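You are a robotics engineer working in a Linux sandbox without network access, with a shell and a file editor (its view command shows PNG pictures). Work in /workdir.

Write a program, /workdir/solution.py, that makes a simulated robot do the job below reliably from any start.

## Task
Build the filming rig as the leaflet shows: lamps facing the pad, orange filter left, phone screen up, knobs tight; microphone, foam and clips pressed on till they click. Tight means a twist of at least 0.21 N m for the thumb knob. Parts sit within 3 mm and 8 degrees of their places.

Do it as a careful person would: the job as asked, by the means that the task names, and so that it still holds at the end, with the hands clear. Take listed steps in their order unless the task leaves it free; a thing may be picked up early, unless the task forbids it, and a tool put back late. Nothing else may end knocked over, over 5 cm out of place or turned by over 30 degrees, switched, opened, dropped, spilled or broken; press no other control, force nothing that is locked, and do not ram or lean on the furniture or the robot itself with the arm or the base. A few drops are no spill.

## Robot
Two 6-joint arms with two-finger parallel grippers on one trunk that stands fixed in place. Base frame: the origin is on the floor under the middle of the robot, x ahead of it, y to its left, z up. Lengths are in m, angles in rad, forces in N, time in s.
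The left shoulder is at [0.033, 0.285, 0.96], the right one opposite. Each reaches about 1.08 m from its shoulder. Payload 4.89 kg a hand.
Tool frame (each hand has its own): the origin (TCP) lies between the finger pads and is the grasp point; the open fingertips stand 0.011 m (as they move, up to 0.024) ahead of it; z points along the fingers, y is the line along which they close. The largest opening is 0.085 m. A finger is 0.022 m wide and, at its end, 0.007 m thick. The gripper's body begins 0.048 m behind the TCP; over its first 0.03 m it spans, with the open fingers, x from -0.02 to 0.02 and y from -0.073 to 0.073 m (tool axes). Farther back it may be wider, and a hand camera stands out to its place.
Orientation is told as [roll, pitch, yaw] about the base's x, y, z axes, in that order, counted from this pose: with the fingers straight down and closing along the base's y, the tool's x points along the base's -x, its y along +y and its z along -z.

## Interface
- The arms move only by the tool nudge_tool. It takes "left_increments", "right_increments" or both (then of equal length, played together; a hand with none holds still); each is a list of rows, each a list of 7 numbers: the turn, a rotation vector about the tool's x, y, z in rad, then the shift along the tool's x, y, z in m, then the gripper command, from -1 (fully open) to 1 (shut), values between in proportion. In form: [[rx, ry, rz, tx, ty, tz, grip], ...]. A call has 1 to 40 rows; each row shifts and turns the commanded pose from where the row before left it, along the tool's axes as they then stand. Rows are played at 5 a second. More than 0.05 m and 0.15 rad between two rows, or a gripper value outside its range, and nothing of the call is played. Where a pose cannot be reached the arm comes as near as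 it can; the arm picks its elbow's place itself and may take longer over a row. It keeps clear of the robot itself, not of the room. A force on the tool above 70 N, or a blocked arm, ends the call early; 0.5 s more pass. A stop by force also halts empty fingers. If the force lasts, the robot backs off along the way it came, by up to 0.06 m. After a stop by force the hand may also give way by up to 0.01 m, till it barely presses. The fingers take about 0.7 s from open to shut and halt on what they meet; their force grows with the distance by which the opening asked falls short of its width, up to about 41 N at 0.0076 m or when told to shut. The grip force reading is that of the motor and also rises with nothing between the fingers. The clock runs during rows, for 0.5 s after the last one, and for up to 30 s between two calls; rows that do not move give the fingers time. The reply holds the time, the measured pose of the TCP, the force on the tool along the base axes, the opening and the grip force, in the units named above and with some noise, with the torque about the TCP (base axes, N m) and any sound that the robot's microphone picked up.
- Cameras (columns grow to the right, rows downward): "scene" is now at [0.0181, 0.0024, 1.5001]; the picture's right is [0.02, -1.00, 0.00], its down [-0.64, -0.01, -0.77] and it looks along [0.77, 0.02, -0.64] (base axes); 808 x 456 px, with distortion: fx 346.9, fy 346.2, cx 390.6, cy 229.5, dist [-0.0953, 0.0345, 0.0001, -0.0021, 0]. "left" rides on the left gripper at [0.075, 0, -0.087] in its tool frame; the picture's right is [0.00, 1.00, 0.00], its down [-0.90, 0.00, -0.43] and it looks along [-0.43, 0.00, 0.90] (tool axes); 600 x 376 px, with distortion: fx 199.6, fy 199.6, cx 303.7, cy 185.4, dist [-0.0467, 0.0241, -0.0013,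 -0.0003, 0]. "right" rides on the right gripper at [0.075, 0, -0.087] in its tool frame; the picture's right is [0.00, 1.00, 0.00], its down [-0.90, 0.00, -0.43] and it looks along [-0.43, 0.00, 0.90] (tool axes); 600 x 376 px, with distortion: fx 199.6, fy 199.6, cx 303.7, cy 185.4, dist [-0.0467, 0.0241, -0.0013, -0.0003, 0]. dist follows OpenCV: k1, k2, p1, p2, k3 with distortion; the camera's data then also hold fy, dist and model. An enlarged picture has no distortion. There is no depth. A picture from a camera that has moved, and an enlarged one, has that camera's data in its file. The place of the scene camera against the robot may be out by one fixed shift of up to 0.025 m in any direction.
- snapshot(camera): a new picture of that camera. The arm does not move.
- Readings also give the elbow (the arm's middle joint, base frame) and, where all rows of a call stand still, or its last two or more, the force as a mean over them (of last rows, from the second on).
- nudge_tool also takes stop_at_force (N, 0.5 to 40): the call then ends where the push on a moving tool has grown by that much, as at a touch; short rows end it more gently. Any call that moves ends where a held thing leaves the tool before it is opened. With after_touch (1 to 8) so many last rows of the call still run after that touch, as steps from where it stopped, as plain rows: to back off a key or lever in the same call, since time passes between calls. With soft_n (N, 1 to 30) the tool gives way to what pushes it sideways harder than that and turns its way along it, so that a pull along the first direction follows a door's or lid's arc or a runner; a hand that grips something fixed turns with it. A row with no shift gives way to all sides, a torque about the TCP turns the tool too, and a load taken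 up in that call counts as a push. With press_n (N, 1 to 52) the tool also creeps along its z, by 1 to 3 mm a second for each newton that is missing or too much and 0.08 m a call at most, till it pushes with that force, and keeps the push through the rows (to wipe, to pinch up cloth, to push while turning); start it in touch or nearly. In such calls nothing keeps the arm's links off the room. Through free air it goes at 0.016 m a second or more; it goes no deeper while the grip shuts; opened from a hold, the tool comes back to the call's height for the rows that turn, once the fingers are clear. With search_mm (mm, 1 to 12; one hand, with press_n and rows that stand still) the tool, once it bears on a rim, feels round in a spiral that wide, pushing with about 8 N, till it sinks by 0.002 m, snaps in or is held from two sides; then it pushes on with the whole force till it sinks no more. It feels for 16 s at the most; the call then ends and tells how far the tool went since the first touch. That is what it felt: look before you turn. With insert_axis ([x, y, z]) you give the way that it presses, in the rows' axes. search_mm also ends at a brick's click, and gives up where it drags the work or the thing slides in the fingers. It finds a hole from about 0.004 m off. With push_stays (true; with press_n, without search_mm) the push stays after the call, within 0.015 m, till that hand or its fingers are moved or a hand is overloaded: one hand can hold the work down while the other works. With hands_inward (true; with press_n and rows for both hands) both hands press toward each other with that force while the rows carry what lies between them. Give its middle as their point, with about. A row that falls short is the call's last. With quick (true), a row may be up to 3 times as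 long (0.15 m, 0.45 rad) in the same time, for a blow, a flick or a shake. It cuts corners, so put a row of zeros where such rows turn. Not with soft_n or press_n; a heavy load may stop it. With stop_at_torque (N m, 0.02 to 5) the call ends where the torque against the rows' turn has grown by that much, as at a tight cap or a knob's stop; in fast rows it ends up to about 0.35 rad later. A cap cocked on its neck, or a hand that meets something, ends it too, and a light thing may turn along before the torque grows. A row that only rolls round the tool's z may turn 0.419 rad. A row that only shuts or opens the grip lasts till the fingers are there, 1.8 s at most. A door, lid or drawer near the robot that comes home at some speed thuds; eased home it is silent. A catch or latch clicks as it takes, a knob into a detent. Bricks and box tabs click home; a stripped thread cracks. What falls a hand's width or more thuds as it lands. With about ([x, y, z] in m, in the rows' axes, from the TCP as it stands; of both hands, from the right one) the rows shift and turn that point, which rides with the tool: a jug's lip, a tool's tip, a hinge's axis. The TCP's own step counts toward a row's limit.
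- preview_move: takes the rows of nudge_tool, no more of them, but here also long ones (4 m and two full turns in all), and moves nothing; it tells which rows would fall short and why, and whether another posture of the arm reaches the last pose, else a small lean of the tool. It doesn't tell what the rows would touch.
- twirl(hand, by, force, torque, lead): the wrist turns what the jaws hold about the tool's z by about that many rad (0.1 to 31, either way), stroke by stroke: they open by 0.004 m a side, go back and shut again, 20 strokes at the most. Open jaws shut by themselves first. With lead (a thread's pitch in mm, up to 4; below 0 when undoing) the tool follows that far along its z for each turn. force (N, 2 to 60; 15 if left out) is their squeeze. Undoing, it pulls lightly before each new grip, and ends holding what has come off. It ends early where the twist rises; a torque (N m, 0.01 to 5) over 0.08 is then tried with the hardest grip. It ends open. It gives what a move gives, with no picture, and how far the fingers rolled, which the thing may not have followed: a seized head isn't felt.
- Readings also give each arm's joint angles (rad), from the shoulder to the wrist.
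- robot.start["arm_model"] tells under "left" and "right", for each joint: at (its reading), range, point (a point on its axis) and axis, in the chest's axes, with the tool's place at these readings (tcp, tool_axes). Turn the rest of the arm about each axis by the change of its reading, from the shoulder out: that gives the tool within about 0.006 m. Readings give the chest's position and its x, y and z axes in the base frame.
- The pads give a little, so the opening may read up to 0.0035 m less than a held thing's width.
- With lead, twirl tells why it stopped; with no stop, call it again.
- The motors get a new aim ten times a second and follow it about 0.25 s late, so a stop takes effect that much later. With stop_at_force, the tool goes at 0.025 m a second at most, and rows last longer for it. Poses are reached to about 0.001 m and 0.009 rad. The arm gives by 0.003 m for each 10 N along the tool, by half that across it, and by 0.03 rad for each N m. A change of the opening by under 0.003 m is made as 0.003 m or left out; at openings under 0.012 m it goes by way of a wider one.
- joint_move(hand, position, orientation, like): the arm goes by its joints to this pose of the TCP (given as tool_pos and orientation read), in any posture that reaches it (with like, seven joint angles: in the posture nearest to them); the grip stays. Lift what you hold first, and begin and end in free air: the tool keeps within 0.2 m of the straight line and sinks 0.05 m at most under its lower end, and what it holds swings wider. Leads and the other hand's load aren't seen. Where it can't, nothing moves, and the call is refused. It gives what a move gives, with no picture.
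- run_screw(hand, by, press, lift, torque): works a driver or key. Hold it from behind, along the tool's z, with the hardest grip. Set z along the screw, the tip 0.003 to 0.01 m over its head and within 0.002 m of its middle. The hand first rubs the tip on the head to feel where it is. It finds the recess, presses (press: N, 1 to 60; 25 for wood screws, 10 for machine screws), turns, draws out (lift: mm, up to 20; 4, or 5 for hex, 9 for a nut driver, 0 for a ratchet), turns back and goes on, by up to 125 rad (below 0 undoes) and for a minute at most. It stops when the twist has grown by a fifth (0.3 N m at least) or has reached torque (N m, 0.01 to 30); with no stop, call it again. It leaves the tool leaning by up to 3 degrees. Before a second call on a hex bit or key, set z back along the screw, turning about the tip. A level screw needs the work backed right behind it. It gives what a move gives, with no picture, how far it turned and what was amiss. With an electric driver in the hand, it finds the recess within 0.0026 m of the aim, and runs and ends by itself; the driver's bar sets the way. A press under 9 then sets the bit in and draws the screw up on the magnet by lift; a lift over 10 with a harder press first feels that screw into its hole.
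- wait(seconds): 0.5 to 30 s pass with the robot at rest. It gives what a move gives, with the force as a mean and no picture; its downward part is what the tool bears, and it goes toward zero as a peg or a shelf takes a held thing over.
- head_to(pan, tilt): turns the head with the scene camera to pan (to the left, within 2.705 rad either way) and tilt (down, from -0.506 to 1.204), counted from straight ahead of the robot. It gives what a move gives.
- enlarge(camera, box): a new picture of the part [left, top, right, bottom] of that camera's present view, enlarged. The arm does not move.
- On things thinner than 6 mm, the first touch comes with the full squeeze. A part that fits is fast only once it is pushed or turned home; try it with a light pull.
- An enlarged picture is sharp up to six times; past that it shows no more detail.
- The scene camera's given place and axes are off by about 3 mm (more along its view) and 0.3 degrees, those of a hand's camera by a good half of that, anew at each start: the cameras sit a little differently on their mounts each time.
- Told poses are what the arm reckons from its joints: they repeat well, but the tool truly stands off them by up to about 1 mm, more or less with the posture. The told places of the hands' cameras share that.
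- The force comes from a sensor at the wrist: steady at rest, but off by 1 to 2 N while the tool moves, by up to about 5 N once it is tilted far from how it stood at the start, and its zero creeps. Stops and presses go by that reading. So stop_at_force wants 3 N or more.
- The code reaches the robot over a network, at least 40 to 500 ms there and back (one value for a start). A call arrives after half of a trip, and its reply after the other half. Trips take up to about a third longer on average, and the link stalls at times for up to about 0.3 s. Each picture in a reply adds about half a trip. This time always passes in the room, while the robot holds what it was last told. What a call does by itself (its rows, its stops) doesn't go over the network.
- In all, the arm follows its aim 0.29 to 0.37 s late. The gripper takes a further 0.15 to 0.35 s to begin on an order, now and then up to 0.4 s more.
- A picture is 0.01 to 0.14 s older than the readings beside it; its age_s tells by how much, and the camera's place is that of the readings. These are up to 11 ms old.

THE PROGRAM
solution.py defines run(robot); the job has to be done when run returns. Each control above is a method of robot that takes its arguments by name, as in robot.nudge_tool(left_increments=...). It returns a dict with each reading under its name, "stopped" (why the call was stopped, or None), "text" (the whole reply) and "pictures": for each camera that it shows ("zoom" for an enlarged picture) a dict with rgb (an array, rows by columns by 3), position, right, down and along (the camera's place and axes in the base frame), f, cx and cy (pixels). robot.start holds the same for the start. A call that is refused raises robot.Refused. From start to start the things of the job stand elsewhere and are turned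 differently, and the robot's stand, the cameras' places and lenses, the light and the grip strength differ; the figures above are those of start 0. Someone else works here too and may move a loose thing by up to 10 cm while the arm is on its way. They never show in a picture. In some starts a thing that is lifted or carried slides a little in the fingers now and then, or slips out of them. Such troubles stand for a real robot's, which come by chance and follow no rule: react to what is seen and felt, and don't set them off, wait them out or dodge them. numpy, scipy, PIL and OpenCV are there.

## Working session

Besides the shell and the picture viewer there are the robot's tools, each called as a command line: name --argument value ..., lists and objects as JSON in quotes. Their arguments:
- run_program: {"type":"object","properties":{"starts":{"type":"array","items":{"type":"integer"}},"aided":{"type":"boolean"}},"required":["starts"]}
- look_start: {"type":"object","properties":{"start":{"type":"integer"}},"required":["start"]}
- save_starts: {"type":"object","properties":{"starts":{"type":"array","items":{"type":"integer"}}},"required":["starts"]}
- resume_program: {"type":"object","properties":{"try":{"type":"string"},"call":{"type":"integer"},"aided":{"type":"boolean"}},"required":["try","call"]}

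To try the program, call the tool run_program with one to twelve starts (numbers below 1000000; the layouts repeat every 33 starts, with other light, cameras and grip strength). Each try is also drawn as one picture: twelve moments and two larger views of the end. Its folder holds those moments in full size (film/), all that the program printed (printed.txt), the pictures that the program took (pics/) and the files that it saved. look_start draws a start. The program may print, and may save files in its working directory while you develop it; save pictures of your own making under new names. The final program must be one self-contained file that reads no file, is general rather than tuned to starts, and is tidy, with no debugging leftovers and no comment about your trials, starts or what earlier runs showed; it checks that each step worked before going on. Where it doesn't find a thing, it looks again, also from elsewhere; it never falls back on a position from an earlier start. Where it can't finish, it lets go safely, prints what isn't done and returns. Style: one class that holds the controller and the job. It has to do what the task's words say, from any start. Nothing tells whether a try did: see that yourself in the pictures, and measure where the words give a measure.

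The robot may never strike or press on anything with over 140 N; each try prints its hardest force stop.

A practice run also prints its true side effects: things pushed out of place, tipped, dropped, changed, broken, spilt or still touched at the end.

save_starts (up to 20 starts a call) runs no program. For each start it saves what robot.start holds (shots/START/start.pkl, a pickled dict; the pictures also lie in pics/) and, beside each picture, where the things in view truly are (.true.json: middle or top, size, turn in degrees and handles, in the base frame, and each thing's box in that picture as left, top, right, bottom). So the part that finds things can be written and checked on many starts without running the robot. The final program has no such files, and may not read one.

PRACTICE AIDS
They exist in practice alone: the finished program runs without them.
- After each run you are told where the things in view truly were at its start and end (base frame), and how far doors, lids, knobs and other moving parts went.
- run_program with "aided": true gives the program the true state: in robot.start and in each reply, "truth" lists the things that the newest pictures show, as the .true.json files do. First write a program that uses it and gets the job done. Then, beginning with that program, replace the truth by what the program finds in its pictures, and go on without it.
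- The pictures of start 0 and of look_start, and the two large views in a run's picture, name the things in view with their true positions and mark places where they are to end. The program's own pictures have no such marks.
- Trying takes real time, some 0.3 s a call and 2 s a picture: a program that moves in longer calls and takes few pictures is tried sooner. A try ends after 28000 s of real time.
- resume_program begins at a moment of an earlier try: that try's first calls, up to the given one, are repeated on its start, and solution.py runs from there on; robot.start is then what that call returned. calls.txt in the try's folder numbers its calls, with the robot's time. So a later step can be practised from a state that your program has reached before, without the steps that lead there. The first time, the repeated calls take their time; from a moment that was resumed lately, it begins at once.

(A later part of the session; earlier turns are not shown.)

```bash
cd /workdir; cat src/e_find.py src/f_kinds.py
```

```text
# ---------------------------------------------------------------- finding things

EDGE_WORTH = 10 * MM


def aspect(shape, sight):
    """Evenly drawn samples of the skin and the edges that show from that side, and what each kind adds up to."""
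    if sight not in shape.aspects:
        toward = unit(np.array(sight, float))
        front1, front2 = shape.face1 @ toward, shape.face2 @ toward
        outline = (front1 * front2 < 0) | shape.sharp & (np.maximum(front1, front2) > 0.02)
        lengths = shape.pitch * shape.weight * outline * np.linalg.norm(np.cross(shape.tangent, toward), axis=1)
        areas = (1.5 * shape.pitch) ** 2 * np.maximum(shape.skin_normal @ toward, 0)
        drawn = []
        for points, weights in ((shape.skin, areas), (shape.probe, EDGE_WORTH * lengths)):
            front = np.flatnonzero(weights)
            weights[front[hidden(shape, points[front], shape.middle + toward)]] = 0
            drawn += [np.searchsorted(np.cumsum(weights), (0.3 + 0.618034 * np.arange(250)) % 1 * weights.sum()), weights.sum()]
        shape.aspects[sight] = drawn
    return shape.aspects[sight]


def evidence(shape, poses, views, samples=250):
    """How much of the pictures each pose of the shape accounts for, and the most that it could.

    Matching tones count by their area and matching edges by their length.
    """
    gained, possible, seen = np.zeros((3, len(poses)))
    middles = place(poses, shape.middle)
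    for view in views:
        pixels, depth = project(view, middles)
        near = np.flatnonzero(in_frame(view, pixels, -0.6 * view.f * shape.radius / depth[:, None]))
        local = (inv(view.pose) @ poses[near]).astype(np.float32)
        sights = (6 * unit(inv(local)[:, :3, 3] - shape.middle)).round().astype(int)
        _, first, groups = np.unique(sights @ [1, 16, 256], return_index=True, return_inverse=True)
        for group, sight in enumerate(sights[first]):
            members = groups == group
            skin, area, edge, length = aspect(shape, tuple(sight))
            skin, edge = skin[:samples // 2], edge[:samples]
            turn, count = local[members, :3, :3].transpose(1, 0, 2), len(skin)
            x, y, z = turn @ np.vstack([shape.skin[skin], shape.edge[edge]]).T.astype(np.float32) + local[members, :3, 3].T[..., None]
            x, y = x / np.maximum(z, 0.01), y / np.maximum(z, 0.01)
            column, row = ((view.f * u + (float(middle) + 0.5)).astype(np.int32) for u, middle in zip((x, y), view.centre))
            height, width = view.free.shape
            shown = (column > 0) & (column < width) & (row > 0) & (row < height)
            cells = (row * width + column) * shown
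            free = view.free.take(cells) & shown
            dx, dy, dz = turn @ shape.tangent[edge].T.astype(np.float32)
            dx, dy = dx - x[:, count:] * dz, dy - y[:, count:] * dz
            grain = view.grain.reshape(-1, 2).take(cells[:, count:], 0)
            aligned = (grain[..., 0] * (dx * dx - dy * dy) + grain[..., 1] * 2 * dx * dy) / (dx * dx + dy * dy + 1e-6)
            tones = view.tones.take(cells[:, :count] * len(TONES) + shape.skin_tone[skin])
            gained[near[members]] += (area / 50 * np.mean(tones * free[:, :count], 1)
                                      + length * np.mean((aligned - 0.2) * free[:, count:], 1))
            possible[near[members]] += area * shown[:, :count].mean(1) + 0.8 * length * shown[:, count:].mean(1)
            seen[near[members]] += shown.mean(1)
    return gained / (seen + 0.3), possible / (seen + 0.3)


def sampled(views, maps, points):
    """The mean of the views' maps at the points; zero where no view shows them."""
    total, seen = np.zeros((2,) + points.shape[:-1], np.float32)
    for view, values in zip(views, maps):
        pixels = project(view, points)[0]
        shown = in_frame(view, pixels)
        column, row = pixels[shown].round().astype(int).T
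        total[shown] += values[row, column]
        seen += shown
    return total / np.maximum(seen, 1)


def likely_spots(views, tone, size, area, count):
    """Places within the area (lowest and highest x, y) where the views show a patch of that tone and size."""
    cell = 2.5 * MM
    grid = np.stack(np.meshgrid(np.arange(area[0][0], area[1][0], cell), np.arange(area[0][1], area[1][1], cell),
                                [MAT + 0.015], indexing="ij"), -1)[:, :, 0]
    total = sampled(views, [np.maximum(view.tones[..., TONES.index(tone)], 0) / 50 * view.free for view in views], grid)
    total = cv2.GaussianBlur(total, (0, 0), 0.4 * size / cell)
    spots, least = [], max(0.15 * total.max(), 0.002)
    while len(spots) < count and total.max() > least:
        spots.append(grid[np.unravel_index(total.argmax(), total.shape)])
        total[np.linalg.norm(grid - spots[-1], axis=-1) < size] = 0
    return spots


def wood_border(views, poses, wood, other):
    """How well each pose puts the one row of points on bare wood and their partners on something cooler."""
    warmth = sampled(views, [np.log(view.soft[..., 0] / view.soft[..., 2]) for view in views], place(poses, np.vstack([wood, other])))
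    return np.clip(warmth[..., :len(wood)] - warmth[..., len(wood):], -0.05, 0.2).mean(-1)


def tray_pose(views, middle):
    """The pose of the tray of felt that lies somewhere around that middle."""
    border = np.array([p for a in np.linspace(-0.9, 0.9, 6) for s in (-1, 1) for p in ((a, s, 1), (s, a, 1))])
    felt = np.array([0.15, 0.135, 0.008])
    for step, (rows, columns), turn in ((0.008, (15, 21), 0.04), (0.003, (5, 5), 0.015)):
        offsets = step * np.array(list(product(range(-rows, rows + 1), range(-columns, columns + 1), [0])))
        poses = np.concatenate([shifted(np.tile(pose(middle, rot(yaw * Z)), (len(offsets), 1, 1)), offsets)
                                for yaw in np.arange(-0.16, 0.17, turn)])
        best = poses[wood_border(views, poses, border * (felt + [step, step, 0]), border * (felt - [step, step, 0])).argmax()]
        middle = best[:3, 3]
    return best


def leaflet_pose(views, middle):
    """Where the wood behind the trays gives way to the white foot of the leaflet, or else to what was not seen."""
    poses = np.array([pose(middle + x * X, rot(yaw * Z)) for x in np.arange(0.19, 0.36, 0.004) for yaw in np.arange(-0.26, 0.27, 0.02)])
    foot = np.arange(-0.13, 0.13, 0.004)[:, None] * Y
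    return poses[wood_border(views, poses, foot - 0.005 * X, foot + 0.003 * X).argmax()]


def relief(things):
    """A function that gives the height of the table, or of these things on it, under points."""
    def cells(points):
        return np.clip(((points[..., :2] - [0.4, -0.8]) / (2.5 * MM)).astype(np.int32), 0, 639)

    heights = np.full((640, 640), TABLE, np.float32)
    for points in sorted((place(thing.pose, solid) for thing in things for solid in thing.shape.solids), key=lambda p: p[:, 2].max()):
        cv2.fillConvexPoly(heights, cv2.convexHull(cells(points)), points[:, 2].max())
    heights = cv2.erode(heights, np.ones((3, 3))).T
    return lambda points: heights[tuple(np.moveaxis(cells(points), -1, 0))]


def resting(shape, turns, spots, ground):
    """Poses with these rotations that have their middles over the spots and rest at that height or on that relief."""
    poses = np.tile(np.eye(4), (len(turns), 1, 1))
    poses[:, :3, :3] = turns
    poses[:, :2, 3] = (np.asarray(spots)[..., :3] - turns @ shape.middle)[:, :2]
    if callable(ground):
        points = place(poses, shape.edge[::len(shape.edge) // 90 + 1])
        poses[:, 2, 3] = (ground(points) - points[..., 2]).max(1)
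    else:
        poses[:, 2, 3] = ground - (turns[:, 2] @ shape.corners.T).min(1)
    return poses


def ways_to_lie(ups, turns, step):
    """Rotations that bring one of these directions of a shape upward, at every step of the compass that looks different."""
    return np.array([rot(Z * np.radians(yaw)) @ turn_onto(up, Z)
                     for up in ups for yaw in range(0, 360 // turns if abs(up[2]) > 0.99 else 360, step)])


def scatter(shape, poses, steps):
    """The poses, each shifted to every point of a level grid."""
    offsets = max(3 * MM, shape.radius / 15) * np.array([(x, y, 0) for x, y in product(range(-steps, steps + 1), repeat=2)
                                                         if x * x + y * y <= steps * (steps + 1)])
    return shifted(np.repeat(poses[:, None], len(offsets), 1), offsets).reshape(-1, 4, 4)


def distinct(shape, poses, scores, count, apart=None):
    """The best poses, of which no two are alike."""
    marks = place(poses, shape.middle + shape.radius * np.eye(3))
    scores, chosen = scores.copy(), []
    while len(chosen) < count and scores.max() > -np.inf:
        chosen.append(scores.argmax())
        scores[np.abs(marks - marks[chosen[-1]]).max((1, 2)) < (apart or 0.3 * shape.radius)] = -np.inf
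    return poses[chosen]


def climb(shape, poses, views, lean, grounds):
    """Picks the best of many guesses and improves them by random trial, resting at one of these heights or on a relief; gives the best few."""
    random = np.random.default_rng(1)
    scores = np.concatenate([worth(shape, part, views, 40) for part in np.array_split(poses, len(poses) // 20000 + 1)])
    best = np.argsort(-scores)[:3000]
    poses = distinct(shape, poses[best], scores[best], 80)
    stride = max(2.5 * MM, shape.radius / 20)
    for scale, count in ((1, 50), (1, 30), (0.7, 20), (0.5, 15), (0.35, 6), (0.2, 6)):
        tries = 2400 // max(len(poses), 20)
        trial = np.repeat(poses, tries, 0)
        moves = random.normal(size=(len(trial), 6)) * scale * [stride, stride, 0, lean, lean, stride / shape.radius]
        trial = resting(shape, rot(moves[:, 3:]) @ trial[:, :3, :3], place(trial, shape.middle) + moves[:, :3],
                        grounds if callable(grounds) else random.choice(grounds, len(trial))).reshape(-1, tries, 4, 4)
        trial[:, 0] = poses
        scores = worth(shape, trial.reshape(-1, 4, 4), views, 90).reshape(-1, tries)
        poses = distinct(shape, trial[np.arange(len(poses)), scores.argmax(1)], scores.max(1), count)
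    return poses


def worth(shape, poses, views, samples=250):
    """The evidence for each pose beyond what any background gives."""
    gained, possible = evidence(shape, poses, views, samples)
    return gained - 0.1 * possible


def showing(views, shape, T):
    """The views that show most of the shape at that pose."""
    shares = [in_frame(view, project(view, place(T, shape.edge[::5]))[0]).mean() for view in views]
    return [views[k] for k in np.argsort(shares)[::-1][:4] if shares[k] > 0.3 * max(shares)]


def laid_flat(shape, T, ups):
    """The nearest pose with one of these sides straight up, set on the table or a tray if it is that near."""
    up = max((T[:3, :3] @ way for way in ups), key=lambda way: way[2])
    turn = turn_onto(up, Z) @ T[:3, :3]
    T = pose(place(T, shape.middle) - turn @ shape.middle, turn)
    lifts = np.array([TABLE, MAT]) - place(T, shape.corners)[:, 2].min()
    lift = lifts[np.abs(lifts).argmin()]
    return shifted(T, lift * Z * (abs(lift) < 4 * MM))


def best_fit(shape, guesses, views, ups, lean, grounds):
    """The pose that the views bear out best, starting from the guesses; with its merit."""
    fits = [(guesses[0], 0.0)]
    for T in climb(shape, guesses, views, lean, grounds):
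        near = showing(views, shape, T)
        leaning, support = refine(shape, T, near, [0.002, 0.002, 0.003 if callable(grounds) else 0.001] + [0.5 * lean + 0.003] * 2 + [0.05])
        fits.append((leaning, merit(shape, leaning, near, support)))
        flat, support = refine(shape, laid_flat(shape, leaning, ups), near, [0.002, 0.002, 0.0005, 1e-4, 1e-4, 0.05])
        fits.append((flat, 1.1 * merit(shape, flat, near, support)))
    return max(fits, key=lambda fit: fit[1])


def merit(shape, T, views, support):
    """How well a fitted pose does by both tones and sharp edges, from 0 to 1."""
    gained, possible = evidence(shape, T[None], views)
    return np.clip(gained[0] / max(possible[0], 1e-9) + 0.1, 0, 1) ** 0.5 * support


def search(kind, views, spots, steps=5):
    """The best pose of a part of that kind near the spots, and the share of it that the views show."""
    ups = [Z] if kind.name in ("pad", "phone") else kind.ups
    turns = ways_to_lie(ups, kind.turns, 10 if kind.shape.radius > 0.05 else 15)
    guesses = np.concatenate([resting(kind.shape, turns, spot, np.mean(kind.grounds)) for spot in spots])
    guesses = scatter(kind.shape, guesses, steps * (1 + (len(ups) == 1)))
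    return best_fit(kind.shape, guesses, views, all_ups(kind), 0.1 * (kind.name != "base"), kind.grounds)


def rummage(kind, views, spots, spreads, ground):
    """Like search, for a part that may have fallen on other things and lie any way up, about that far from one of the spots."""
    random, turns, guesses = np.random.default_rng(len(spots)), ways_to_lie([Z, -Z, X, -X, Y, -Y], 1, 3), []
    turns = np.repeat(turns, np.where(np.abs(turns[:, 2] @ np.array(all_ups(kind)).T).max(1) > 0.9, 6, 1), 0)
    for _ in range(20):
        picks = random.integers(len(spots), size=10000)
        leans = random.normal(size=(len(picks), 3)) * [1, 1, 0] * random.choice([0, 0.15, 0.5], (len(picks), 1))
        middles = np.array(spots)[picks] + random.normal(size=(len(picks), 3)) * np.array(spreads)[picks, None]
        guesses.append(resting(kind.shape, rot(leans) @ random.choice(turns, len(picks)), middles, ground))
    return best_fit(kind.shape, np.concatenate(guesses), views, all_ups(kind), 0.1, ground)


def wander(shape, T, views, frame, spread):
    """The likeliest poses of a part that may have shifted and turned from that pose, by about that spread in the frame's axes."""
    random, best = np.random.default_rng(2), T[None]
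    for scales, tries, count in (([0.25, 1], 400 * np.count_nonzero(spread), 12), ([0.25], 120, 6), ([0.08], 120, 3)):
        moves = random.normal(size=(tries * len(best), 6)) * spread * random.choice(scales, (tries * len(best), 6))
        motions = np.tile(np.eye(4), (len(moves), 1, 1))
        motions[:, :3, :3], motions[:, :3, 3] = rot(moves[:, 3:]), moves[:, :3]
        trial = np.concatenate([best, frame @ motions @ inv(frame) @ np.repeat(best, tries, 0)])
        best = distinct(shape, trial, worth(shape, trial, views, 120), count, 3 * MM)
    return best


def all_ups(kind):
    return [rot(Z * 2 * np.pi * k / kind.turns) @ up for up in kind.ups for k in range(kind.turns)]


# ---------------------------------------------------------------- kinds of parts and ways to hold them

ROUND = 18
APPROACH, LIFT, HOVER = 0.045, 0.03, 0.006
REGRIP = 1.0
CLICKING, FLAT, LOFTY = ("microphone", "foam", "clip"), ("pad", "bridge", "phone"), ("bridge", "phone")
KNOB_RIM, KNOB_GAP, STROKE_STEP = 12.5 * MM * Z, 0.044, np.radians(7.5)
THREAD, LEAD, TIGHT = 39.0, 0.19 * MM, 0.31


def like_turns(turns):
    return np.array([pose(turn=rot(Z * 2 * np.pi * k / turns)) for k in range(turns)])


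def make_grips(shape, axis, width, centres, turns):
    """Tool poses on a part for jaws that close along that axis, for each of its like turns; with what each costs.

    A grip is the better the more of the pads it uses, the deeper it is and the nearer it is to their and the part's middle.
    """
    width *= MM
    tip = tip_reach(width)
    ahead = -Z if axis is not Z else -X
    signs = (1, -1) if turns % 2 or axis is Z else (1,)
    poses = np.array([pose(np.array(centre) * MM + turn @ [aside * MM, 0, overlap * MM - tip], turn)
                      for sign in signs for tilt in np.radians(np.arange(0, 360, 15))
                      for turn in [rot(axis * tilt) @ np.c_[np.cross(sign * axis, ahead), sign * axis, ahead]]
                      for centre in centres for aside in (-6, 0, 6) for overlap in (-1, 0.5, 2, 3.5, 5, 7, 10, 14)])
    pad = np.array([(x * MM, 0, tip - back * MM) for x in range(-9, 10, 3) for back in np.arange(0.5, 30, 1.5)])
    touching = np.all([gap_to(shape, np.eye(4), place(poses, pad + side * (width / 2 - 0.7 * MM) * Y), 0.0, MM) < 0
                       for side in (-1, 1)], 0)
    count = np.maximum(touching.sum(1), 1)
    lever = np.sum(place(poses, pad) * touching[..., None], 1) / count[:, None] - shape.middle
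    columns = ((tip - pad[:, 2]) * touching).reshape(len(poses), 7, -1).max(2)
    depth = columns.sum(1) / np.maximum(np.count_nonzero(columns, 1), 1)
    cost = (2.8 / np.sqrt(count) + 3 * np.exp(-depth / (6 * MM)) + np.linalg.norm(lever * [30, 30, 2], axis=1)
            + 25 * np.abs(touching @ pad[:, 0]) / count)
    poses, cost = poses[count > 5], cost[count > 5]
    balls = hand_balls(min(width + 4 * MM, FULL_OPEN))
    gaps = gap_to(shape, np.eye(4), place(poses, balls[:, :3]), balls[:, 3], 6 * MM)
    free = (gaps[:, :FINGER_BALLS].min(1) > MM) & (gaps[:, FINGER_BALLS:].min(1) > 2 * MM)
    return like_turns(turns)[:, None] @ poses[free], np.full(free.sum(), width), cost[free]


def part_kinds():
    """What there is to know of each kind of part.

    count: how many there are; turns: how many turns about z look alike; tones: what gives it away;
    ups: which sides may lie upward; stands: which of them it can be put down with;
    jaws: the axes, widths and points by which it can be held.
    """
    def column(*heights):
        return [(0, 0, z) for z in heights]

    def pairs(z, *places):
        return [(s * x, s * y, z) for x, y in places for s in (-1, 1)]

    gel, rails, arms = [(Y, 34.9, column(32, 39, 46))], pairs(3.75, (0, 26.2)), pairs(3.75, (82, 0), (112, 0))
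    table = {
        "base": (1, 1, ["slate"], [Z], [], []),
        "bridge": (1, 2, ["red"], [Z, -Z], [Z],
                   [(Y, 62.8, column(4)), (Y, 10.4, rails), (Y, 26, arms), (Z, 7.5, rails[1:] + arms[1::2] + [(82, 7, 3.75), (82, -7, 3.75)])]),
        "phone": (1, 2, ["black"], [Z, -Z], [Z],
                  [(Y, 56, column(4) + pairs(4, (24, 0), (48, 0))), (Z, 9, [(0, 20, 4.5), (50, 20, 4.5), (50, -20, 4.5)])]),
        "pad": (1, 2, ["red"], [Z, -Z], [Z],
                [(X, 58.2, column(7.5) + pairs(7.5, (0, 22), (0, 44))), (Z, 13, [(20, 0, 6.5), (20, 44, 6.5), (-20, 44, 6.5)])]),
        "orange filter": (1, 2, ["orange"], [Z, X], [X], gel),
        "blue filter": (1, 2, ["blue"], [Z, X], [X], gel),
        "upright": (2, 4, [], [Z, X], [X], [(X, 19.7, column(80, 135))]),
        "microphone": (1, ROUND, ["black"], [Z, X], [], [(X, 17.8, column(55))]),
        "clip": (2, 2, ["yellow"], [Z, -Z, X], [Z, X], [(Y, 71, column(10)), (X, 16, column(16)), (Z, 3.8, column(16.1))]),
        "foam": (1, ROUND, ["red"], [Z, -Z, X, rot(0.4 * Y) @ -Z], [Z, X], [(X, 30, column(15))]),
        "battery": (2, 2, ["green"], [Z, -Z, X, Y], [Z, X, Y],
                    [(X, 10.8, column(19, 32)), (Y, 26.7, column(19, 32)), (Z, 37.8, column(18.9))]),
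        "lamp": (2, 1, ["hole", "dark", "yellow"], [Z, -Z, X, -X, Y, -Y], [Z, X],
                 [(Y, 39.7, [(-3, 0, 25), (-3, 0, 38)]), (X, 32.3, [(0.15, -14, 36), (0.15, 14, 36)])]),
        "knob": (2, ROUND, ["hole", "dark"], [Z, -Z, X], [Z, X], [(X, 31.8, column(12.5))]),
    }
    grounds = {"base": [TABLE], "bridge": [TABLE, MAT, MAT + 0.01], "phone": [TABLE, MAT, MAT + 0.008]}
    shapes, kinds = part_shapes(), {}
    for name, (count, turns, tones, ups, stands, jaws) in table.items():
        kind = kinds[name] = Record(name=name, shape=shapes[name], count=count, turns=turns, tones=tones, ups=ups,
                                    stands=stands, grounds=grounds.get(name, [TABLE, MAT]))
        if jaws:
            grips, widths, costs = zip(*[make_grips(kind.shape, *jaw, turns) for jaw in jaws])
            kind.grips, kind.widths = np.concatenate(grips, 1), np.concatenate(widths)
            kind.costs = np.concatenate(costs) - min(map(np.min, costs))
    return kinds


def leaflet_steps():
    """The leaflet's steps; each is a list of places that may be filled in any order.

    A place has the kind of its part, the place that it is built on, its pose there, and the way from that pose
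    to where the part is free. A flat part is held to its full depth, so it has to be let go a little above its seat.
    """
    def spot(name, kind, host, at, way, yaw=0, drop=0):
        return Record(name=name, kind=kind, host=host, at=pose(np.array(at) * MM, rot(Z * yaw)), way=np.array(way) * MM,
                      drop=drop * MM * Z, slack=(5 if kind in CLICKING else 4.5 if drop else 2) * MM, posts=[], part=None, fast=False)

    sides = SIDE.items()
    base = spot("base", "base", None, (0, 0, 0), (0, 0, 0))
    microphone = spot("microphone", "microphone", base, (*RING_AT, 10), (0, 0, 15))
    lamps = [spot(f"{side} lamp", "lamp", base, (s * SHOE_AT[0], SHOE_AT[1], 8.4), (0, -27, 0), np.pi * (s > 0)) for side, s in sides]
    uprights = [spot(f"{side} upright", "upright", base, (s * SOCKET_AT[0], SOCKET_AT[1], 9.8), (0, 0, 29.7)) for side, s in sides]
    bridge = spot("bridge", "bridge", base, (0, SOCKET_AT[1], 160), (0, 0, 21.5))
    bridge.posts = uprights
    return [[base], [spot("pad", "pad", base, (*PAD_AT, 9), (0, 0, 3), drop=1.5)], [microphone],
            [spot("foam", "foam", microphone, (0, 0, 70), (0, 0, 18))], lamps,
            [spot(f"{side} battery", "battery", lamp, (-6, 0, 26), (0, 0, 23)) for side, lamp in zip(SIDE, lamps)],
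            [spot(kind, kind, lamp, (12.15, 0, 12), (0, 0, 37)) for kind, lamp in zip(("orange filter", "blue filter"), lamps)],
            uprights, [bridge],
            [spot(f"{side} knob", "knob", upright, (0, 0, 165.2), (0, 0, 7)) for side, upright in zip(SIDE, uprights)],
            [spot("phone", "phone", bridge, (0, 0, 6), (0, 0, 6.3), drop=3.5)],
            [spot(f"{side} clip", "clip", bridge, (40 * s, 0, 3), (0, 0, 12.5)) for side, s in sides]]


def leeway(thing):
    """How far from its seat a part may seem to be and still count as in it; a click tells more than a picture does."""
    return (7 if thing.pressed and thing.kind.name in CLICKING else 2.6) * MM


def part_balls(shape, hold):
    """Small balls on a part's edges and skin, in the frame that the part has this pose in."""
    points = np.vstack([shape.edge[::len(shape.edge) // 70 + 1], shape.skin[::len(shape.skin) // 50 + 1]])
    return np.c_[place(hold, points), np.zeros(len(points))]


def ease(hand, kind, T, ways):
    """What each grip on a part at that pose costs that hand, as far as reach and tilt tell; the hand must also go these ways."""
    tools = T @ kind.grips
    costs = np.full(tools.shape[:2], np.inf)
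    upper = tools[..., 2, 2] < -0.3
    room = np.min([reach_room(hand, shifted(tools[upper], way)) for way in ways], 0)
    tilt = np.arccos(np.clip(-tools[upper][:, 2, 2], -1, 1))
    costs[upper] = np.where(room > 0.002, 0.7 * tilt ** 2 + 0.3 * np.clip(1 - room / 0.025, 0, 1), np.inf)
    return costs + kind.costs / 2


def tipped(shape, T, turn):
    """The pose after a turn, given as a rotation vector, about the lowest corner; of several, the one that it tips toward."""
    corners = place(T, shape.corners)
    return moved_by(T, np.r_[0 * Z, turn], corners[(corners @ (0.1 * np.cross(turn, Z) - Z)).argmax()])


def upper_end(kind, T):
    """No cost for the grips near the top of a leaning part, which can then sink past the hand; else no end of it."""
    return np.where((T @ kind.grips)[..., 2, 3] > place(T, kind.shape.corners)[:, 2].max() - 0.015, 0, np.inf)


def headroom(kind, T):
    """No cost for the grips that keep the hand above the ground that a part at that pose lies on; else no end of it."""
    tools, ground = T @ kind.grips, min(place(T, kind.shape.corners)[:, 2].min(), MAT)
    costs = np.zeros(tools.shape[:2])
    for width in np.unique(kind.widths):
        balls, rows = hand_balls(width), tools[:, kind.widths == width, 2]
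        lowest = (rows[..., :3] @ balls[:, :3].T - balls[:, 3]).min(-1) + rows[..., 3]
        costs[:, kind.widths == width] = np.where(lowest > ground + 0.9 * MM, 0, np.inf)
    return costs


def cheapest(costs, extra, goals):
    """The cheapest chain of moves from state 0 to one of so many states after it, given the costs by hand, state and grip.

    Gives its cost and its moves as (hand, grip, from, to).
    """
    left = np.full(len(extra), np.inf)
    left[1:goals + 1] = extra[1:goals + 1]
    for _ in range(3):
        held = (costs + left[:, None]).min(1)
        left = np.minimum(left, (costs + held[:, None]).min((0, 2)) + extra)
    moves, state = [], 0
    while not 0 < state <= goals and left[0] < np.inf:
        hand, grip = np.unravel_index((costs[:, state] + (costs + left[:, None]).min(1)).argmin(), costs[:, 0].shape)
        moves.append((hand, grip, state, (costs[hand, :, grip] + left).argmin()))
        state = moves[-1][3]
    return left[0], moves
```

```bash
cd /workdir; cat src/m_class.py
```

```text
# ---------------------------------------------------------------- the robot and its job

ON_TABLE = [0.004, 0.004, 0.0005, 0.001, 0.001, 0.02]
PARKED = {name: pose((0.4, -0.365 * side, 1.16), DOWN) for name, side in SIDE.items()}
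TRAY_NEAR = {name: np.array([0.83, 0.06 - 0.305 * side, TABLE]) for name, side in SIDE.items()}
OVERHEAD = {name: pose((0.65, -0.2 * side, 1.15), DOWN) for name, side in SIDE.items()}


class Trouble(Exception):
    """Something did not work out; look tells whether things may lie otherwise than thought."""

    def __init__(self, reason, look=True):
        super().__init__(reason)
        self.look = look


class RigBuilder:
    """Controls the robot and does the job."""

    def __init__(self, robot):
        self.robot, self.reply = robot, robot.start
        self.kinds, self.models = part_kinds(), fixture_shapes()
        self.things = [Record(kind=kind, shape=kind.shape, pose=None, support=0.0, host=None, hint=None, misses=[], pressed=False)
                       for kind in self.kinds.values() for _ in range(kind.count)]
        self.fixtures, self.decoys, self.hands = [], [], {}
        self.wall, self.steps, self.base = 0.65, leaflet_steps(), None
        self.clicks, self.surveys, self.mishaps, self.stale = 0, 0, 0, True
        for name in SIDE:
            hand = self.hands[name] = Record(name=name, gap=FULL_OPEN, load=None, views=[], retreat=[],
                                             lens=robot.start["pictures"][name], mount=CAMERA, calibrated=False)
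            hand.aim = self.measured(hand)

    # ------------------------------------------------------------ moving

    def reading(self, hand, name):
        return np.array(self.reply[f"{hand.name}_{name}"], float)

    def measured(self, hand):
        turn = Rotation.from_euler("xyz", self.reading(hand, "orientation")).as_matrix()
        return pose(self.reading(hand, "tool_pos"), turn @ DOWN)

    def play(self, hand, poses, rest=2, **options):
        """Sends the hand through the poses and lets it come to rest. Tells whether it went all the way.

        The robot takes rows to four decimals, so each row makes up for the rounding of those before it.
        """
        chain, rows = [hand.aim], []
        for T in poses:
            step = inv(chain[-1]) @ T
            rows.append(np.r_[rotvec(step[:3, :3]), step[:3, 3]].round(4))
            chain.append(chain[-1] @ pose(rows[-1][3:], rot(rows[-1][:3])))
        rows = np.c_[rows + [np.zeros(6)] * rest, np.full(len(rows) + rest, 1 - 2 * hand.gap / FULL_OPEN)]
        for chunk in np.array_split(rows, -(-len(rows) // 40)):
            self.reply = self.robot.nudge_tool(**{hand.name + "_increments": chunk.tolist()}, **options)
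            self.clicks += any(sound in str(self.reply.get("heard")) for sound in ("click", "snap"))
            log("   play", hand.name, len(chunk), options, brief(self, hand, chain[-1]))  #D
            stop = self.reply["stopped"] or ("out of reach" if "out of reach" in self.reply["text"] else "")
            if stop:
                break
        here = self.measured(hand)
        if "as far along as the tool got" in stop:
            way = path(chain[:1] + chain, 0.1 * MM)
            hand.aim = way[np.linalg.norm(inv(here) @ way - np.eye(4), axis=1).dot([0.05, 0.05, 0.05, 1]).argmin()]
        else:
            hand.aim = here if stop or "press_n" in options else chain[-1]
        if "left the tool" in stop and hand.load and len(poses):
            self.play(hand, [], 5)
            self.check_grip(hand)
            raise Trouble("it slipped in the fingers", look=False)
        return not stop and np.linalg.norm(here[:3, 3] - chain[-1][:3, 3]) < 4 * MM

    def reckon(self, hand):
        """In free air, takes up what the aim has strayed from the arm beyond the arm's own scatter."""
        here = self.measured(hand)
        shift, turn = here[:3, 3] - hand.aim[:3, 3], rotvec(here[:3, :3] @ hand.aim[:3, :3].T)
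        hand.aim = pose(here[:3, 3] - np.clip(shift, -0.4 * MM, 0.4 * MM), rot(-np.clip(turn, -0.004, 0.004)) @ here[:3, :3])

    def settle(self, hand, goal, back, tip=0 * Z, within=0.2 * MM):
        """Brings the given point of the tool exactly onto the line that leads back from a near goal.

        Each move ends a little off in a way of its own, so it is repeated till one ends well.
        """
        self.play(hand, line(hand.aim, goal, 0.004), 3)
        self.reckon(hand)
        for number in range(10):
            miss = place(self.measured(hand), tip) - place(goal, tip)
            miss -= unit(back) * (miss @ unit(back))
            log("   settle", 1000 * miss)  #D
            if np.linalg.norm(miss) < within * (1 + 0.1 * number):
                break
            hand.aim = shifted(hand.aim, miss * (0.4 if number else 0.2))
            self.play(hand, [shifted(goal, 1.2 * MM * (unit(back) - unit(miss))), goal], 3)

    def creep(self, hand, goal, force, step):
        """Goes straight to the goal in steps of that length, but stops at a touch. Tells whether it got there."""
        return self.play(hand, line(hand.aim, goal, step), stop_at_force=force)

    def set_gap(self, hand, gap):
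        hand.gap = float(np.clip(gap, 0, FULL_OPEN))
        self.play(hand, [], 1)

    def opening(self, hand):
        return float(np.clip(self.reading(hand, "opening"), 0, FULL_OPEN))

    def obstacles(self, without=None):
        return [thing for thing in self.things + self.fixtures
                if thing is not without and thing.pose is not None and not self.holder(thing)]

    def loose(self):
        return [thing for thing in self.things[1:] if thing.host is None]

    def clearance(self, hand, poses, balls, obstacles=None, far=0.03, passing=False):
        """For each pose, how near the arm and the balls that ride on its tool come to anything, counted up to far.

        In passing, and after mishaps, the arm may use some of the berth that is given to the wall.
        """
        wall = self.wall + 0.03 * passing + 0.012 * min(self.mishaps, 3)
        links = arm_at(hand.name, joints_of(hand.name, poses)[0])[1]
        points = np.concatenate([place(poses, balls[:, :3]), links], 1)
        radii = np.r_[balls[:, 3], np.full(links.shape[1], LINK_RADIUS)]
        gaps = np.minimum((np.minimum(points[..., 2] - TABLE, wall - points[..., 1]) - radii).min(1), far)
        lows, highs = (points - radii[:, None]).min(1) - far, (points + radii[:, None]).max(1) + far
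        for thing in [self.idle_arm(hand)] + (self.obstacles() if obstacles is None else obstacles):
            corners = place(thing.pose, thing.shape.corners)
            near = (lows < corners.max(0)).all(1) & (highs > corners.min(0)).all(1) & (gaps > -0.005)
            gaps[near] = np.minimum(gaps[near], gap_to(thing.shape, thing.pose, points[near], radii, far).min(1))
        return gaps

    def idle_arm(self, hand):
        """The room that the other arm takes up while it waits."""
        return Record(shape=self.models["arm"], pose=shifted(PARKED[hand.name], -2 * PARKED[hand.name][1, 3] * Y))

    def outline(self, hand):
        """Balls that cover the hand as it is now, with what it holds."""
        balls = hand_balls(self.opening(hand))
        return np.vstack([balls, part_balls(hand.load.shape, hand.hold)]) if hand.load else balls

    def route(self, hand, goal):
        """A way to the goal that rises (after backing out, if need be), swings over all things and sinks; None if there is none."""
        balls = self.outline(hand)

        def room(poses):
            return self.clearance(hand, poses, balls, passing=True)

        def ramps(T):
            least = min(room(T[None])[0] - 1.5 * MM, 10 * MM)
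            outs = [-back * T[:3, 2] for back in (0, 0.07, 0.14)]
            outs += [far * rot(way * np.pi / 4 * Z) @ X for far in (0.03, 0.07) for way in range(8)]
            for out, height in product(outs, (0, 0.03, 0.07, 0.12, 0.18, 0.26)):
                stops = [T] + [shifted(T, out)] * int(out.any())
                stops += [raised(hand.name, stops[-1], height)] * (height > 0)
                poses = np.concatenate([T[None]] + [line(A, B, 0.025) for A, B in zip(stops, stops[1:])])
                gaps = room(poses)
                if gaps.min() >= least and gaps[-1] > 0.018 and not (out.any() and reach_room(hand.name, poses).min() < 0):
                    yield np.linalg.norm(out) + height, poses
                    if height > 0.2:
                        return

        if np.abs(inv(hand.aim) @ goal - np.eye(4)).max() < 0.2:
            straight = np.concatenate([hand.aim[None], line(hand.aim, goal, 0.005)])
            gaps = room(straight)
            if gaps.min() > min(gaps[0], gaps[-1], 8 * MM) - MM and reach_room(hand.name, straight).min() > 0:
                return line(hand.aim, goal, 0.015)
        pairs = sorted(product(ramps(hand.aim), ramps(goal)), key=lambda pair: pair[0][0] + pair[1][0])
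        for stops, ((_, up), (_, down)) in product(([], [OVERHEAD[hand.name]]), pairs):
            stops = [up[-1], *stops, down[-1]]
            across = np.concatenate([up[-1:]] + [swing(hand.name, A, B) for A, B in zip(stops, stops[1:])])
            if (place(across, balls[:, :3])[..., 2] - balls[:, 3]).min() > TABLE + 0.065 and room(across).min() > 0.018:
                return np.concatenate([up[1:], across[1:], down[::-1][1:]])
        return None

    def clear_way(self, hand):
        """Takes the other hand out of this one's way."""
        for other in self.hands.values():
            if other is not hand and np.linalg.norm(other.aim[:3, 3] - PARKED[other.name][:3, 3]) > 0.02:
                self.follow(other, PARKED[other.name])

    def travel(self, hand, goal):
        """Takes the hand to the goal through free air."""
        self.clear_way(hand)
        self.follow(hand, goal)

    def follow(self, hand, goal):
        way = self.route(hand, goal)
        if way is None:
            raise Trouble("no free way for the arm", look=False)
        self.play(hand, way)
        if self.reply["stopped"] or np.linalg.norm(self.measured(hand)[:3, 3] - goal[:3, 3]) > 0.015:
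            raise Trouble("the arm was held up on its way")
        self.reckon(hand)

    # ------------------------------------------------------------ looking

    def blockers(self, hand, tool, past_load=True):
        """What is in the way of the hand's camera: fingers, palm and the held part."""
        gap = self.opening(hand)
        found = [(self.models["finger"], tool @ pose((0, side * gap / 2, tip_reach(gap)), rot(Z * np.pi * (side < 0))))
                 for side in (-1, 1)] + [(self.models["palm"], tool)]
        return found + [(hand.load.shape, tool @ hand.hold)] if past_load and hand.load else found

    def window(self, hand, tool, point, radius):
        """The middle and half the size of the part of the camera's picture that shows the surroundings of a point."""
        lens = hand.lens
        seen = place(inv(tool @ hand.mount), point)
        ray = seen[:2] / seen[2]
        middle = lens["f"] * ray * (1 + lens["dist"][0] * (ray @ ray) + lens["dist"][1] * (ray @ ray) ** 2)
        size = np.array(lens["rgb"].shape[1::-1])
        half = size / 2 * np.clip(2 * lens["f"] * radius / seen[2] / size[1], 0.167, 1)
        return np.clip(middle + [lens["cx"], lens["cy"]], half, size - half), half

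    def imagine(self, hand, tool, point, radius):
        """The view, without its picture, that shoot would give from that pose of the tool."""
        lens, (middle, half) = hand.lens, self.window(hand, tool, point, radius)
        zoom = len(lens["rgb"]) / 2 / half[1]
        return Record(rgb=lens["rgb"], pose=tool @ hand.mount, f=zoom * lens["f"], blockers=self.blockers(hand, tool),
                      centre=zoom * ([lens["cx"], lens["cy"]] - middle + half))

    def shoot(self, hand, point, radius, past_load=True):
        """An enlarged picture of the surroundings of a point, placed by the same readings that the hand is steered by."""
        middle, half = self.window(hand, hand.aim, point, radius)
        picture = self.robot.enlarge(camera=hand.name, box=np.r_[middle - half, middle + half].tolist())["pictures"]["zoom"]
        tool = self.measured(hand)
        view = make_view(picture, tool @ hand.mount, self.blockers(hand, tool, past_load)); view.tool = tool; log("  told", 1000 * (told_pose(picture) - tool @ CAMERA)[:3, 3], np.degrees(rotvec(told_pose(picture)[:3, :3] @ (tool @ CAMERA)[:3, :3].T))); return view  #D
        return make_view(picture, tool @ hand.mount, self.blockers(hand, tool, past_load))

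    def calibrate(self, hand):
        """Finds how the hand's camera really sits, from where it sees the open fingertips."""
        view = self.shoot(hand, place(hand.aim, -0.002 * Z), 0.04)
        view.blockers = []
        T, support = refine(self.models["fingertips"], self.measured(hand), [view], [0.0025] * 3 + [0.004] * 3)
        log("calibrate", hand.name, support, 1000 * (inv(T) @ view.pose - hand.mount)[:3, 3])  #D
        if support > 0.6:
            hand.mount = inv(T) @ view.pose
        return support > 0.6

    def veiled(self, thing, eyes):
        """For each of these places of a camera, the share of the part that other things hide."""
        marks = place(thing.pose, thing.shape.skin[::len(thing.shape.skin) // 16 + 1])
        return np.mean([np.any([hidden(shape, place(inv(T), eyes), place(inv(T), mark)) for shape, T in self.others(thing)], 0)
                        for mark in marks], 0)

    def vantages(self, hand, point, distance, sight, thing=None, upright=0.0):
        """Tool poses from which the camera sees the point along about that sight, and most of the thing, best first.

        With upright the picture's long side is kept across the table.
        """
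        leans = [rot(np.radians(lean) * rot(Z * np.radians(way)) @ X)
                 for lean in (0, 10, 20, 30, 40, 50) for way in (range(0, 360, 30) if lean else [0])]
        ray = hand.mount[:3, :3] @ unit(np.array([0, -0.33, 1]))
        spins = rot(np.radians(np.arange(0, 360, 20))[:, None] * Z) @ DOWN @ turn_onto(ray, Z)
        poses = np.tile(np.eye(4), (len(leans) * len(spins), 1, 1))
        poses[:, :3, :3] = (np.array(leans)[:, None] @ spins).reshape(-1, 3, 3)
        sights = poses[:, :3, :3] @ ray
        poses[:, :3, 3] = point - distance * sights - poses[:, :3, :3] @ hand.mount[:3, 3]
        journey = np.abs(joints_of(hand.name, poses)[0] - joints_of(hand.name, hand.aim)[0]).max(1)
        cost = angle(sights, sight) + 0.1 * journey + upright * np.abs(poses[:, 0, 1])
        if thing is not None:
            cost += 1.5 * np.repeat(self.veiled(thing, point - distance * sights[::len(spins)]), len(spins))
        order = np.argsort(cost)
        poses = poses[order[reach_room(hand.name, poses[order]) > 0.005]]
        for batch in np.array_split(poses, len(poses) // 40 + 1):
            yield from batch[self.clearance(hand, batch, self.outline(hand)) > 0.02]

    def survey(self):
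        """Overlapping pictures of the whole working area, each time from other places."""
        views, sight = [], -Z + 0.25 * min(self.surveys, 1) * rot(2.4 * self.surveys * Z) @ X
        self.surveys += 1
        for name, columns in (("right", (-0.44, -0.2, 0.04)), ("left", (0.27, 0.5))):
            hand = self.hands[name]
            if views and not self.fixtures:
                self.wall = tray_pose(views, TRAY_NEAR["right"])[1, 3] + 0.915
            for row, x in enumerate((0.66, 0.82, 0.98)):
                for y in columns[::(-1) ** row]:
                    views += self.look(hand, np.array([x, y, TABLE]), 0.14, 0.4, sight, upright=0.7)
        return views

    def look(self, hand, point, radius, distance, sight, thing=None, upright=0.0):
        """A list with a picture of that place, if the hand can get a view of it."""
        for goal in islice(self.vantages(hand, point, distance, sight, thing, upright), 6):
            if self.route(hand, goal) is not None:
                self.travel(hand, goal)
                hand.calibrated = hand.calibrated or self.calibrate(hand)
                return [self.shoot(hand, point, radius)]
        return []

    def find_furniture(self, views):
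        """Finds the trays and the leaflet, and from them the table's front edge, the wall and where the holders have their parts."""
        for name in SIDE:
            shape, T = self.models[name + " tray"], tray_pose(views, TRAY_NEAR[name])
            T = refine(shape, T, views, [0.002, 0.002, 1e-5, 1e-5, 1e-5, 0.01])[0]
            self.fixtures.append(Record(shape=shape, pose=T))
        left, right = (tray.pose for tray in self.fixtures)
        self.middle = (left[:3, 3] + right[:3, 3]) / 2
        self.front, self.wall = self.middle[0] - 0.195, self.middle[1] + 0.61
        self.fixtures.append(Record(shape=self.models["leaflet"], pose=leaflet_pose(views, self.middle)))
        self.area = self.middle[:2] + [[-0.22, -0.62], [0.28, 0.6]]
        holders = {"upright": [left @ pose((0.12, -0.1, 0.008)), right @ pose((0.12, 0.1, 0.008))],
                   "microphone": [right @ pose((0.11, -0.09, 0.008))],
                   "orange filter": [left @ pose((-0.035, -0.015, 0.008), rot(Z * np.pi / 2))],
                   "blue filter": [right @ pose((-0.035, 0.015, 0.008), rot(Z * np.pi / 2))]}
        for thing in self.things:
            if thing.kind.name in holders:
                thing.pose = holders[thing.kind.name].pop()

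    def mask(self, views, things):
        """Marks what these things and the wall hide in the views; parts may lie on the plates of trays and base."""
        beyond = [np.array(list(product(xs, ys, [0]))) for xs, ys in (((-0.4, 0, 0.4), (0.635, 0.9)), ((-0.5, -0.2), (0.4, 0.9)))]
        for view in views:
            cover(view, beyond, pose(self.middle))
            for thing in things:
                cover(view, thing.shape.solids[int(thing.shape.radius > 0.15):] or thing.shape.solids, thing.pose)

    def take_stock(self):
        """Looks the whole table over and finds the base and all loose parts, the most telling ones first."""
        views = self.survey()
        if not self.fixtures:
            self.find_furniture(views)
        self.mask(views, self.fixtures)
        self.find_base(views)
        self.check_rig()
        bare = copies(views)
        self.mask(views, [self.base] + [thing for thing in self.things if thing.host])
        doubtful = []
        for thing in [thing for thing in self.loose() if not self.holder(thing)]:
            fit = self.recheck(thing, bare if self.aloft(thing) else views)
            if fit[1] > 0.45:
                self.mask(views, [thing])
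            else:
                doubtful.append((thing, fit))
                thing.pose = None
        for thing, (T, score) in doubtful:
            if thing.kind.name == "lamp" and self.surveys == 1:
                for view in views:
                    cover(view, self.base.shape.solids, self.base.pose)
            thing.pose = self.find(thing, views, bare, [] if T is None else [(T, 0.21 + 1.6 * score)])
            log("stock", thing.kind.name, "" if thing.pose is None else lying(thing.pose, thing.shape), "" if T is None or thing.pose is None else moved(T, thing.pose, thing.shape))  #D
            self.mask(views, [thing] * (thing.pose is not None))
        show("survey", views, [(t.shape, t.pose) for t in self.obstacles() if hasattr(t, "kind")])  #D
        self.stale = False

    def recheck(self, thing, views):
        """The pose of a loose part near where it was last seen, and its merit."""
        if thing.pose is None:
            return None, 0.0
        views = showing(views, thing.shape, thing.pose)
        T, support = refine(thing.shape, thing.pose, views, [0.002, 0.002, 0.0005, 0.02, 0.02, 0.03], self.others(thing))
        log("  recheck", thing.kind.name, "%.2f %.2f" % (support, merit(thing.shape, T, views, support)), moved(thing.pose, T, thing.shape))  #D
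        return thing.pose, merit(thing.shape, T, views, support)

    def find(self, thing, views, bare, fits):
        """The likeliest pose of a loose part, of the given fits and those that the views suggest; None if there is none.

        The bare views also show what lies on the rig.
        """
        kind, shape = thing.kind, thing.shape

        def score(fit):
            middle = place(fit[0], shape.middle)
            letdowns = sum(name == kind.name and np.linalg.norm(point - middle) < 0.015 for name, point in self.decoys)
            return fit[1] - self.unlikely(thing, middle) - 0.15 * letdowns

        spots = [spot for tone in kind.tones for spot in likely_spots(views, tone, 0.8 * shape.radius, self.area, 4)]
        fits += [search(kind, views, spots)] if spots else []
        for spot in spots:
            if max(map(score, fits)) < 0.5:
                fits.append(search(kind, views, [spot], 8))
        if thing.hint is not None and max(map(score, fits), default=0) < 0.6:
            spots += [spot for tone in kind.tones for spot in likely_spots(bare, tone, 0.8 * shape.radius, thing.hint[:2] + [[-0.1], [0.1]], 2)]
            spreads = [0.005 + 0.3 * shape.radius] * len(spots) + [0.01, 0.03, 0.03, 0.06, 0.06]
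            fits += [rummage(kind, bare, spots + 5 * [thing.hint], spreads, ground) for ground in self.reliefs(thing)]
            fits += [self.recheck(Record(**{**vars(thing), "pose": self.seat(spot)[0]}), bare)
                     for spot in self.next_step() if spot.kind == kind.name and spot.part is None]
        log("  shares", np.array([fit[1] for fit in fits]), np.array([score(fit) for fit in fits]))  #D
        return max((fit for fit in fits if score(fit) > 0.2), key=score, default=(None, 0))[0]

    def unlikely(self, thing, middle):
        """Whether the part can't have its middle there: where another small part is, inside the leaflet or off the table."""
        leaflet = self.fixtures[2]
        taken = any(np.linalg.norm(place(other.pose, other.shape.middle) - middle) < 0.012
                    for other in self.obstacles(thing) if other.shape.radius < 0.1)
        return int(taken or gap_to(leaflet.shape, leaflet.pose, middle[None], 0.0)[0] < 0 or middle[0] < self.front - 0.025)

    def reliefs(self, thing):
        """What the part may have come to rest on: the low things alone and, if there are any, the high ones too."""
        things = [other for other in self.obstacles(thing) if other is not self.fixtures[2]]
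        low = [other for other in things if other.pose[2, 3] < TABLE + 0.1]
        return [relief(low)] + [relief(things)] * (len(low) < len(things))

    def aloft(self, thing):
        """Whether a loose part was last seen on top of something."""
        return thing.pose is not None and place(thing.pose, thing.shape.corners)[:, 2].min() > MAT + 0.016

    def rig_shape(self):
        """The base with all that is built on it, as one shape."""
        base = self.things[0]
        solids = [(place(inv(base.pose) @ thing.pose, points), tone) for thing in self.things if thing.host
                  for points, tone in zip(thing.shape.solids, thing.shape.tones)]
        return make_shape(list(zip(base.shape.solids, base.shape.tones)) + solids, pitch=4) if solids else base.shape

    def find_base(self, views):
        """Finds the base roughly, with what is built on it."""
        base = self.things[0]
        rig = Record(**{**vars(base.kind), "shape": self.rig_shape()})
        if self.base is None:
            base.pose = search(rig, views, likely_spots(views, "slate", 0.13, self.area, 4) or [self.middle])[0]
        else:
            fits = [refine(rig.shape, guess, views, ON_TABLE)
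                    for guess in (base.pose, search(rig, views, [place(base.pose, rig.shape.middle)], 8)[0])]
            log("rig", np.array([fit[1] for fit in fits]), moved(base.pose, fits[1][0], base.shape))  #D
            self.relocate(base, fits[int(fits[1][1] > fits[0][1] + 0.1)][0])

    def check_rig(self):
        """Takes a close look at the base and what is built on it. Parts that have left their places count as loose again."""
        base, shape, first = self.things[0], self.rig_shape(), self.steps[0][0]
        point = place(base.pose, shape.middle)
        views = self.look_around(self.nearest_hand(point), point, 0.14, 0.23 + shape.high[2], 2, 0.3)
        T, support = refine(shape, base.pose, views, ON_TABLE)
        log("base", support, moved(base.pose, T, base.shape), lying(T, base.shape)); show("base", views, [(shape, T)])  #D
        if support < 0.5:
            raise Trouble("the base can't be found")
        self.relocate(base, T)
        self.base, first.part, first.fast = base, base, True
        for spot in [spot for step in self.steps[1:] for spot in step if spot.part]:
            if any(support.part is None for support in [spot.host] + spot.posts) or not self.confirm(spot.part, spot, views, leeway(spot.part) + 2 * MM):
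                spot.part.host, spot.part.hint = None, spot.part.pose[:3, 3].copy()
                spot.part, spot.fast = None, False
            elif self.slid_out(spot):
                spot.fast = False

    def others(self, thing):
        """The things around this one, as they may hide it."""
        return [(other.shape, other.pose) for other in self.obstacles(thing)]

    def look_around(self, hand, point, radius, distance, count, lean=0.45, thing=None):
        """Pictures of a place, or of the thing there, from several sides, which change with each mishap."""
        outward = unit((point - SHOULDER * [1, SIDE[hand.name], 1]) * [1, 1, 0])
        views = [view for way in np.linspace(-1.3, 1.3, count) + 0.9 * self.mishaps
                 for view in self.look(hand, point, radius, distance, rot(lean * np.cross(rot(way * Z) @ outward, Z)) @ -Z, thing)]
        if not views:
            raise Trouble("the cameras can't get a view of it")
        return views

    def nearest_hand(self, point):
        return self.hands["left" if point[1] > 0 else "right"]

    def inspect(self, thing):
        """Looks closely at a loose part and finds how it lies."""
        shape, point = thing.shape, place(thing.pose, thing.shape.middle)
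        views = self.look_around(self.nearest_hand(point), point, shape.radius + 0.015, max(0.19, 2 * shape.radius + 0.03), 2, thing=thing)

        def fitted(guess):
            T, support = refine(shape, guess, views, [0.002] * 3 + [0.03] * 3, self.others(thing))
            return merit(shape, T, views, support), support, T

        fits = [fitted(thing.pose)]
        if not self.aloft(thing):
            masked = copies(views)
            self.mask(masked, [other for other in self.obstacles(thing) if other.shape.high[2] < 0.1])
            fits.append(fitted(search(thing.kind, masked, [point], 3)[0]))
        if max(fit[1] for fit in fits) < 0.75:
            fits += [fitted(T) for T in wander(shape, thing.pose, views, pose(point), [0.006] * 3 + [0.2] * 3)]
        if max(fit[1] for fit in fits) < 0.7:
            fits += [fitted(rummage(thing.kind, views, [point], [0.3 * shape.radius], ground)[0]) for ground in self.reliefs(thing)]
        if thing.kind.name in FLAT:
            over = pose(2 * shape.skin[:, 2].mean() * Z, rot(np.pi * X))
            fits.append(fitted(max(fits, key=lambda fit: fit[0])[2] @ over))
            fits.append(fitted(fits[-1][2] @ over))
        score, thing.support, T = max(fits, key=lambda fit: fit[0] + 0.005 * fit[2][2, 2])
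        log("inspect", thing.kind.name, "support %.2f of" % thing.support, np.array([f[1] for f in fits]), np.array([f[0] for f in fits]), moved(thing.pose, T, shape), lying(T, shape)); show("inspect", views, [(shape, T)])  #D
        if thing.support < 0.5 or score < (0.3 if thing.hint is None else 0.45 - 0.03 * self.mishaps):
            self.decoys.append((thing.kind.name, point))
            thing.pose, thing.hint = (thing.pose, point) if thing.hint is None else (None, thing.hint)
            raise Trouble("it is not where it was")
        thing.pose, thing.hint = T, None
```

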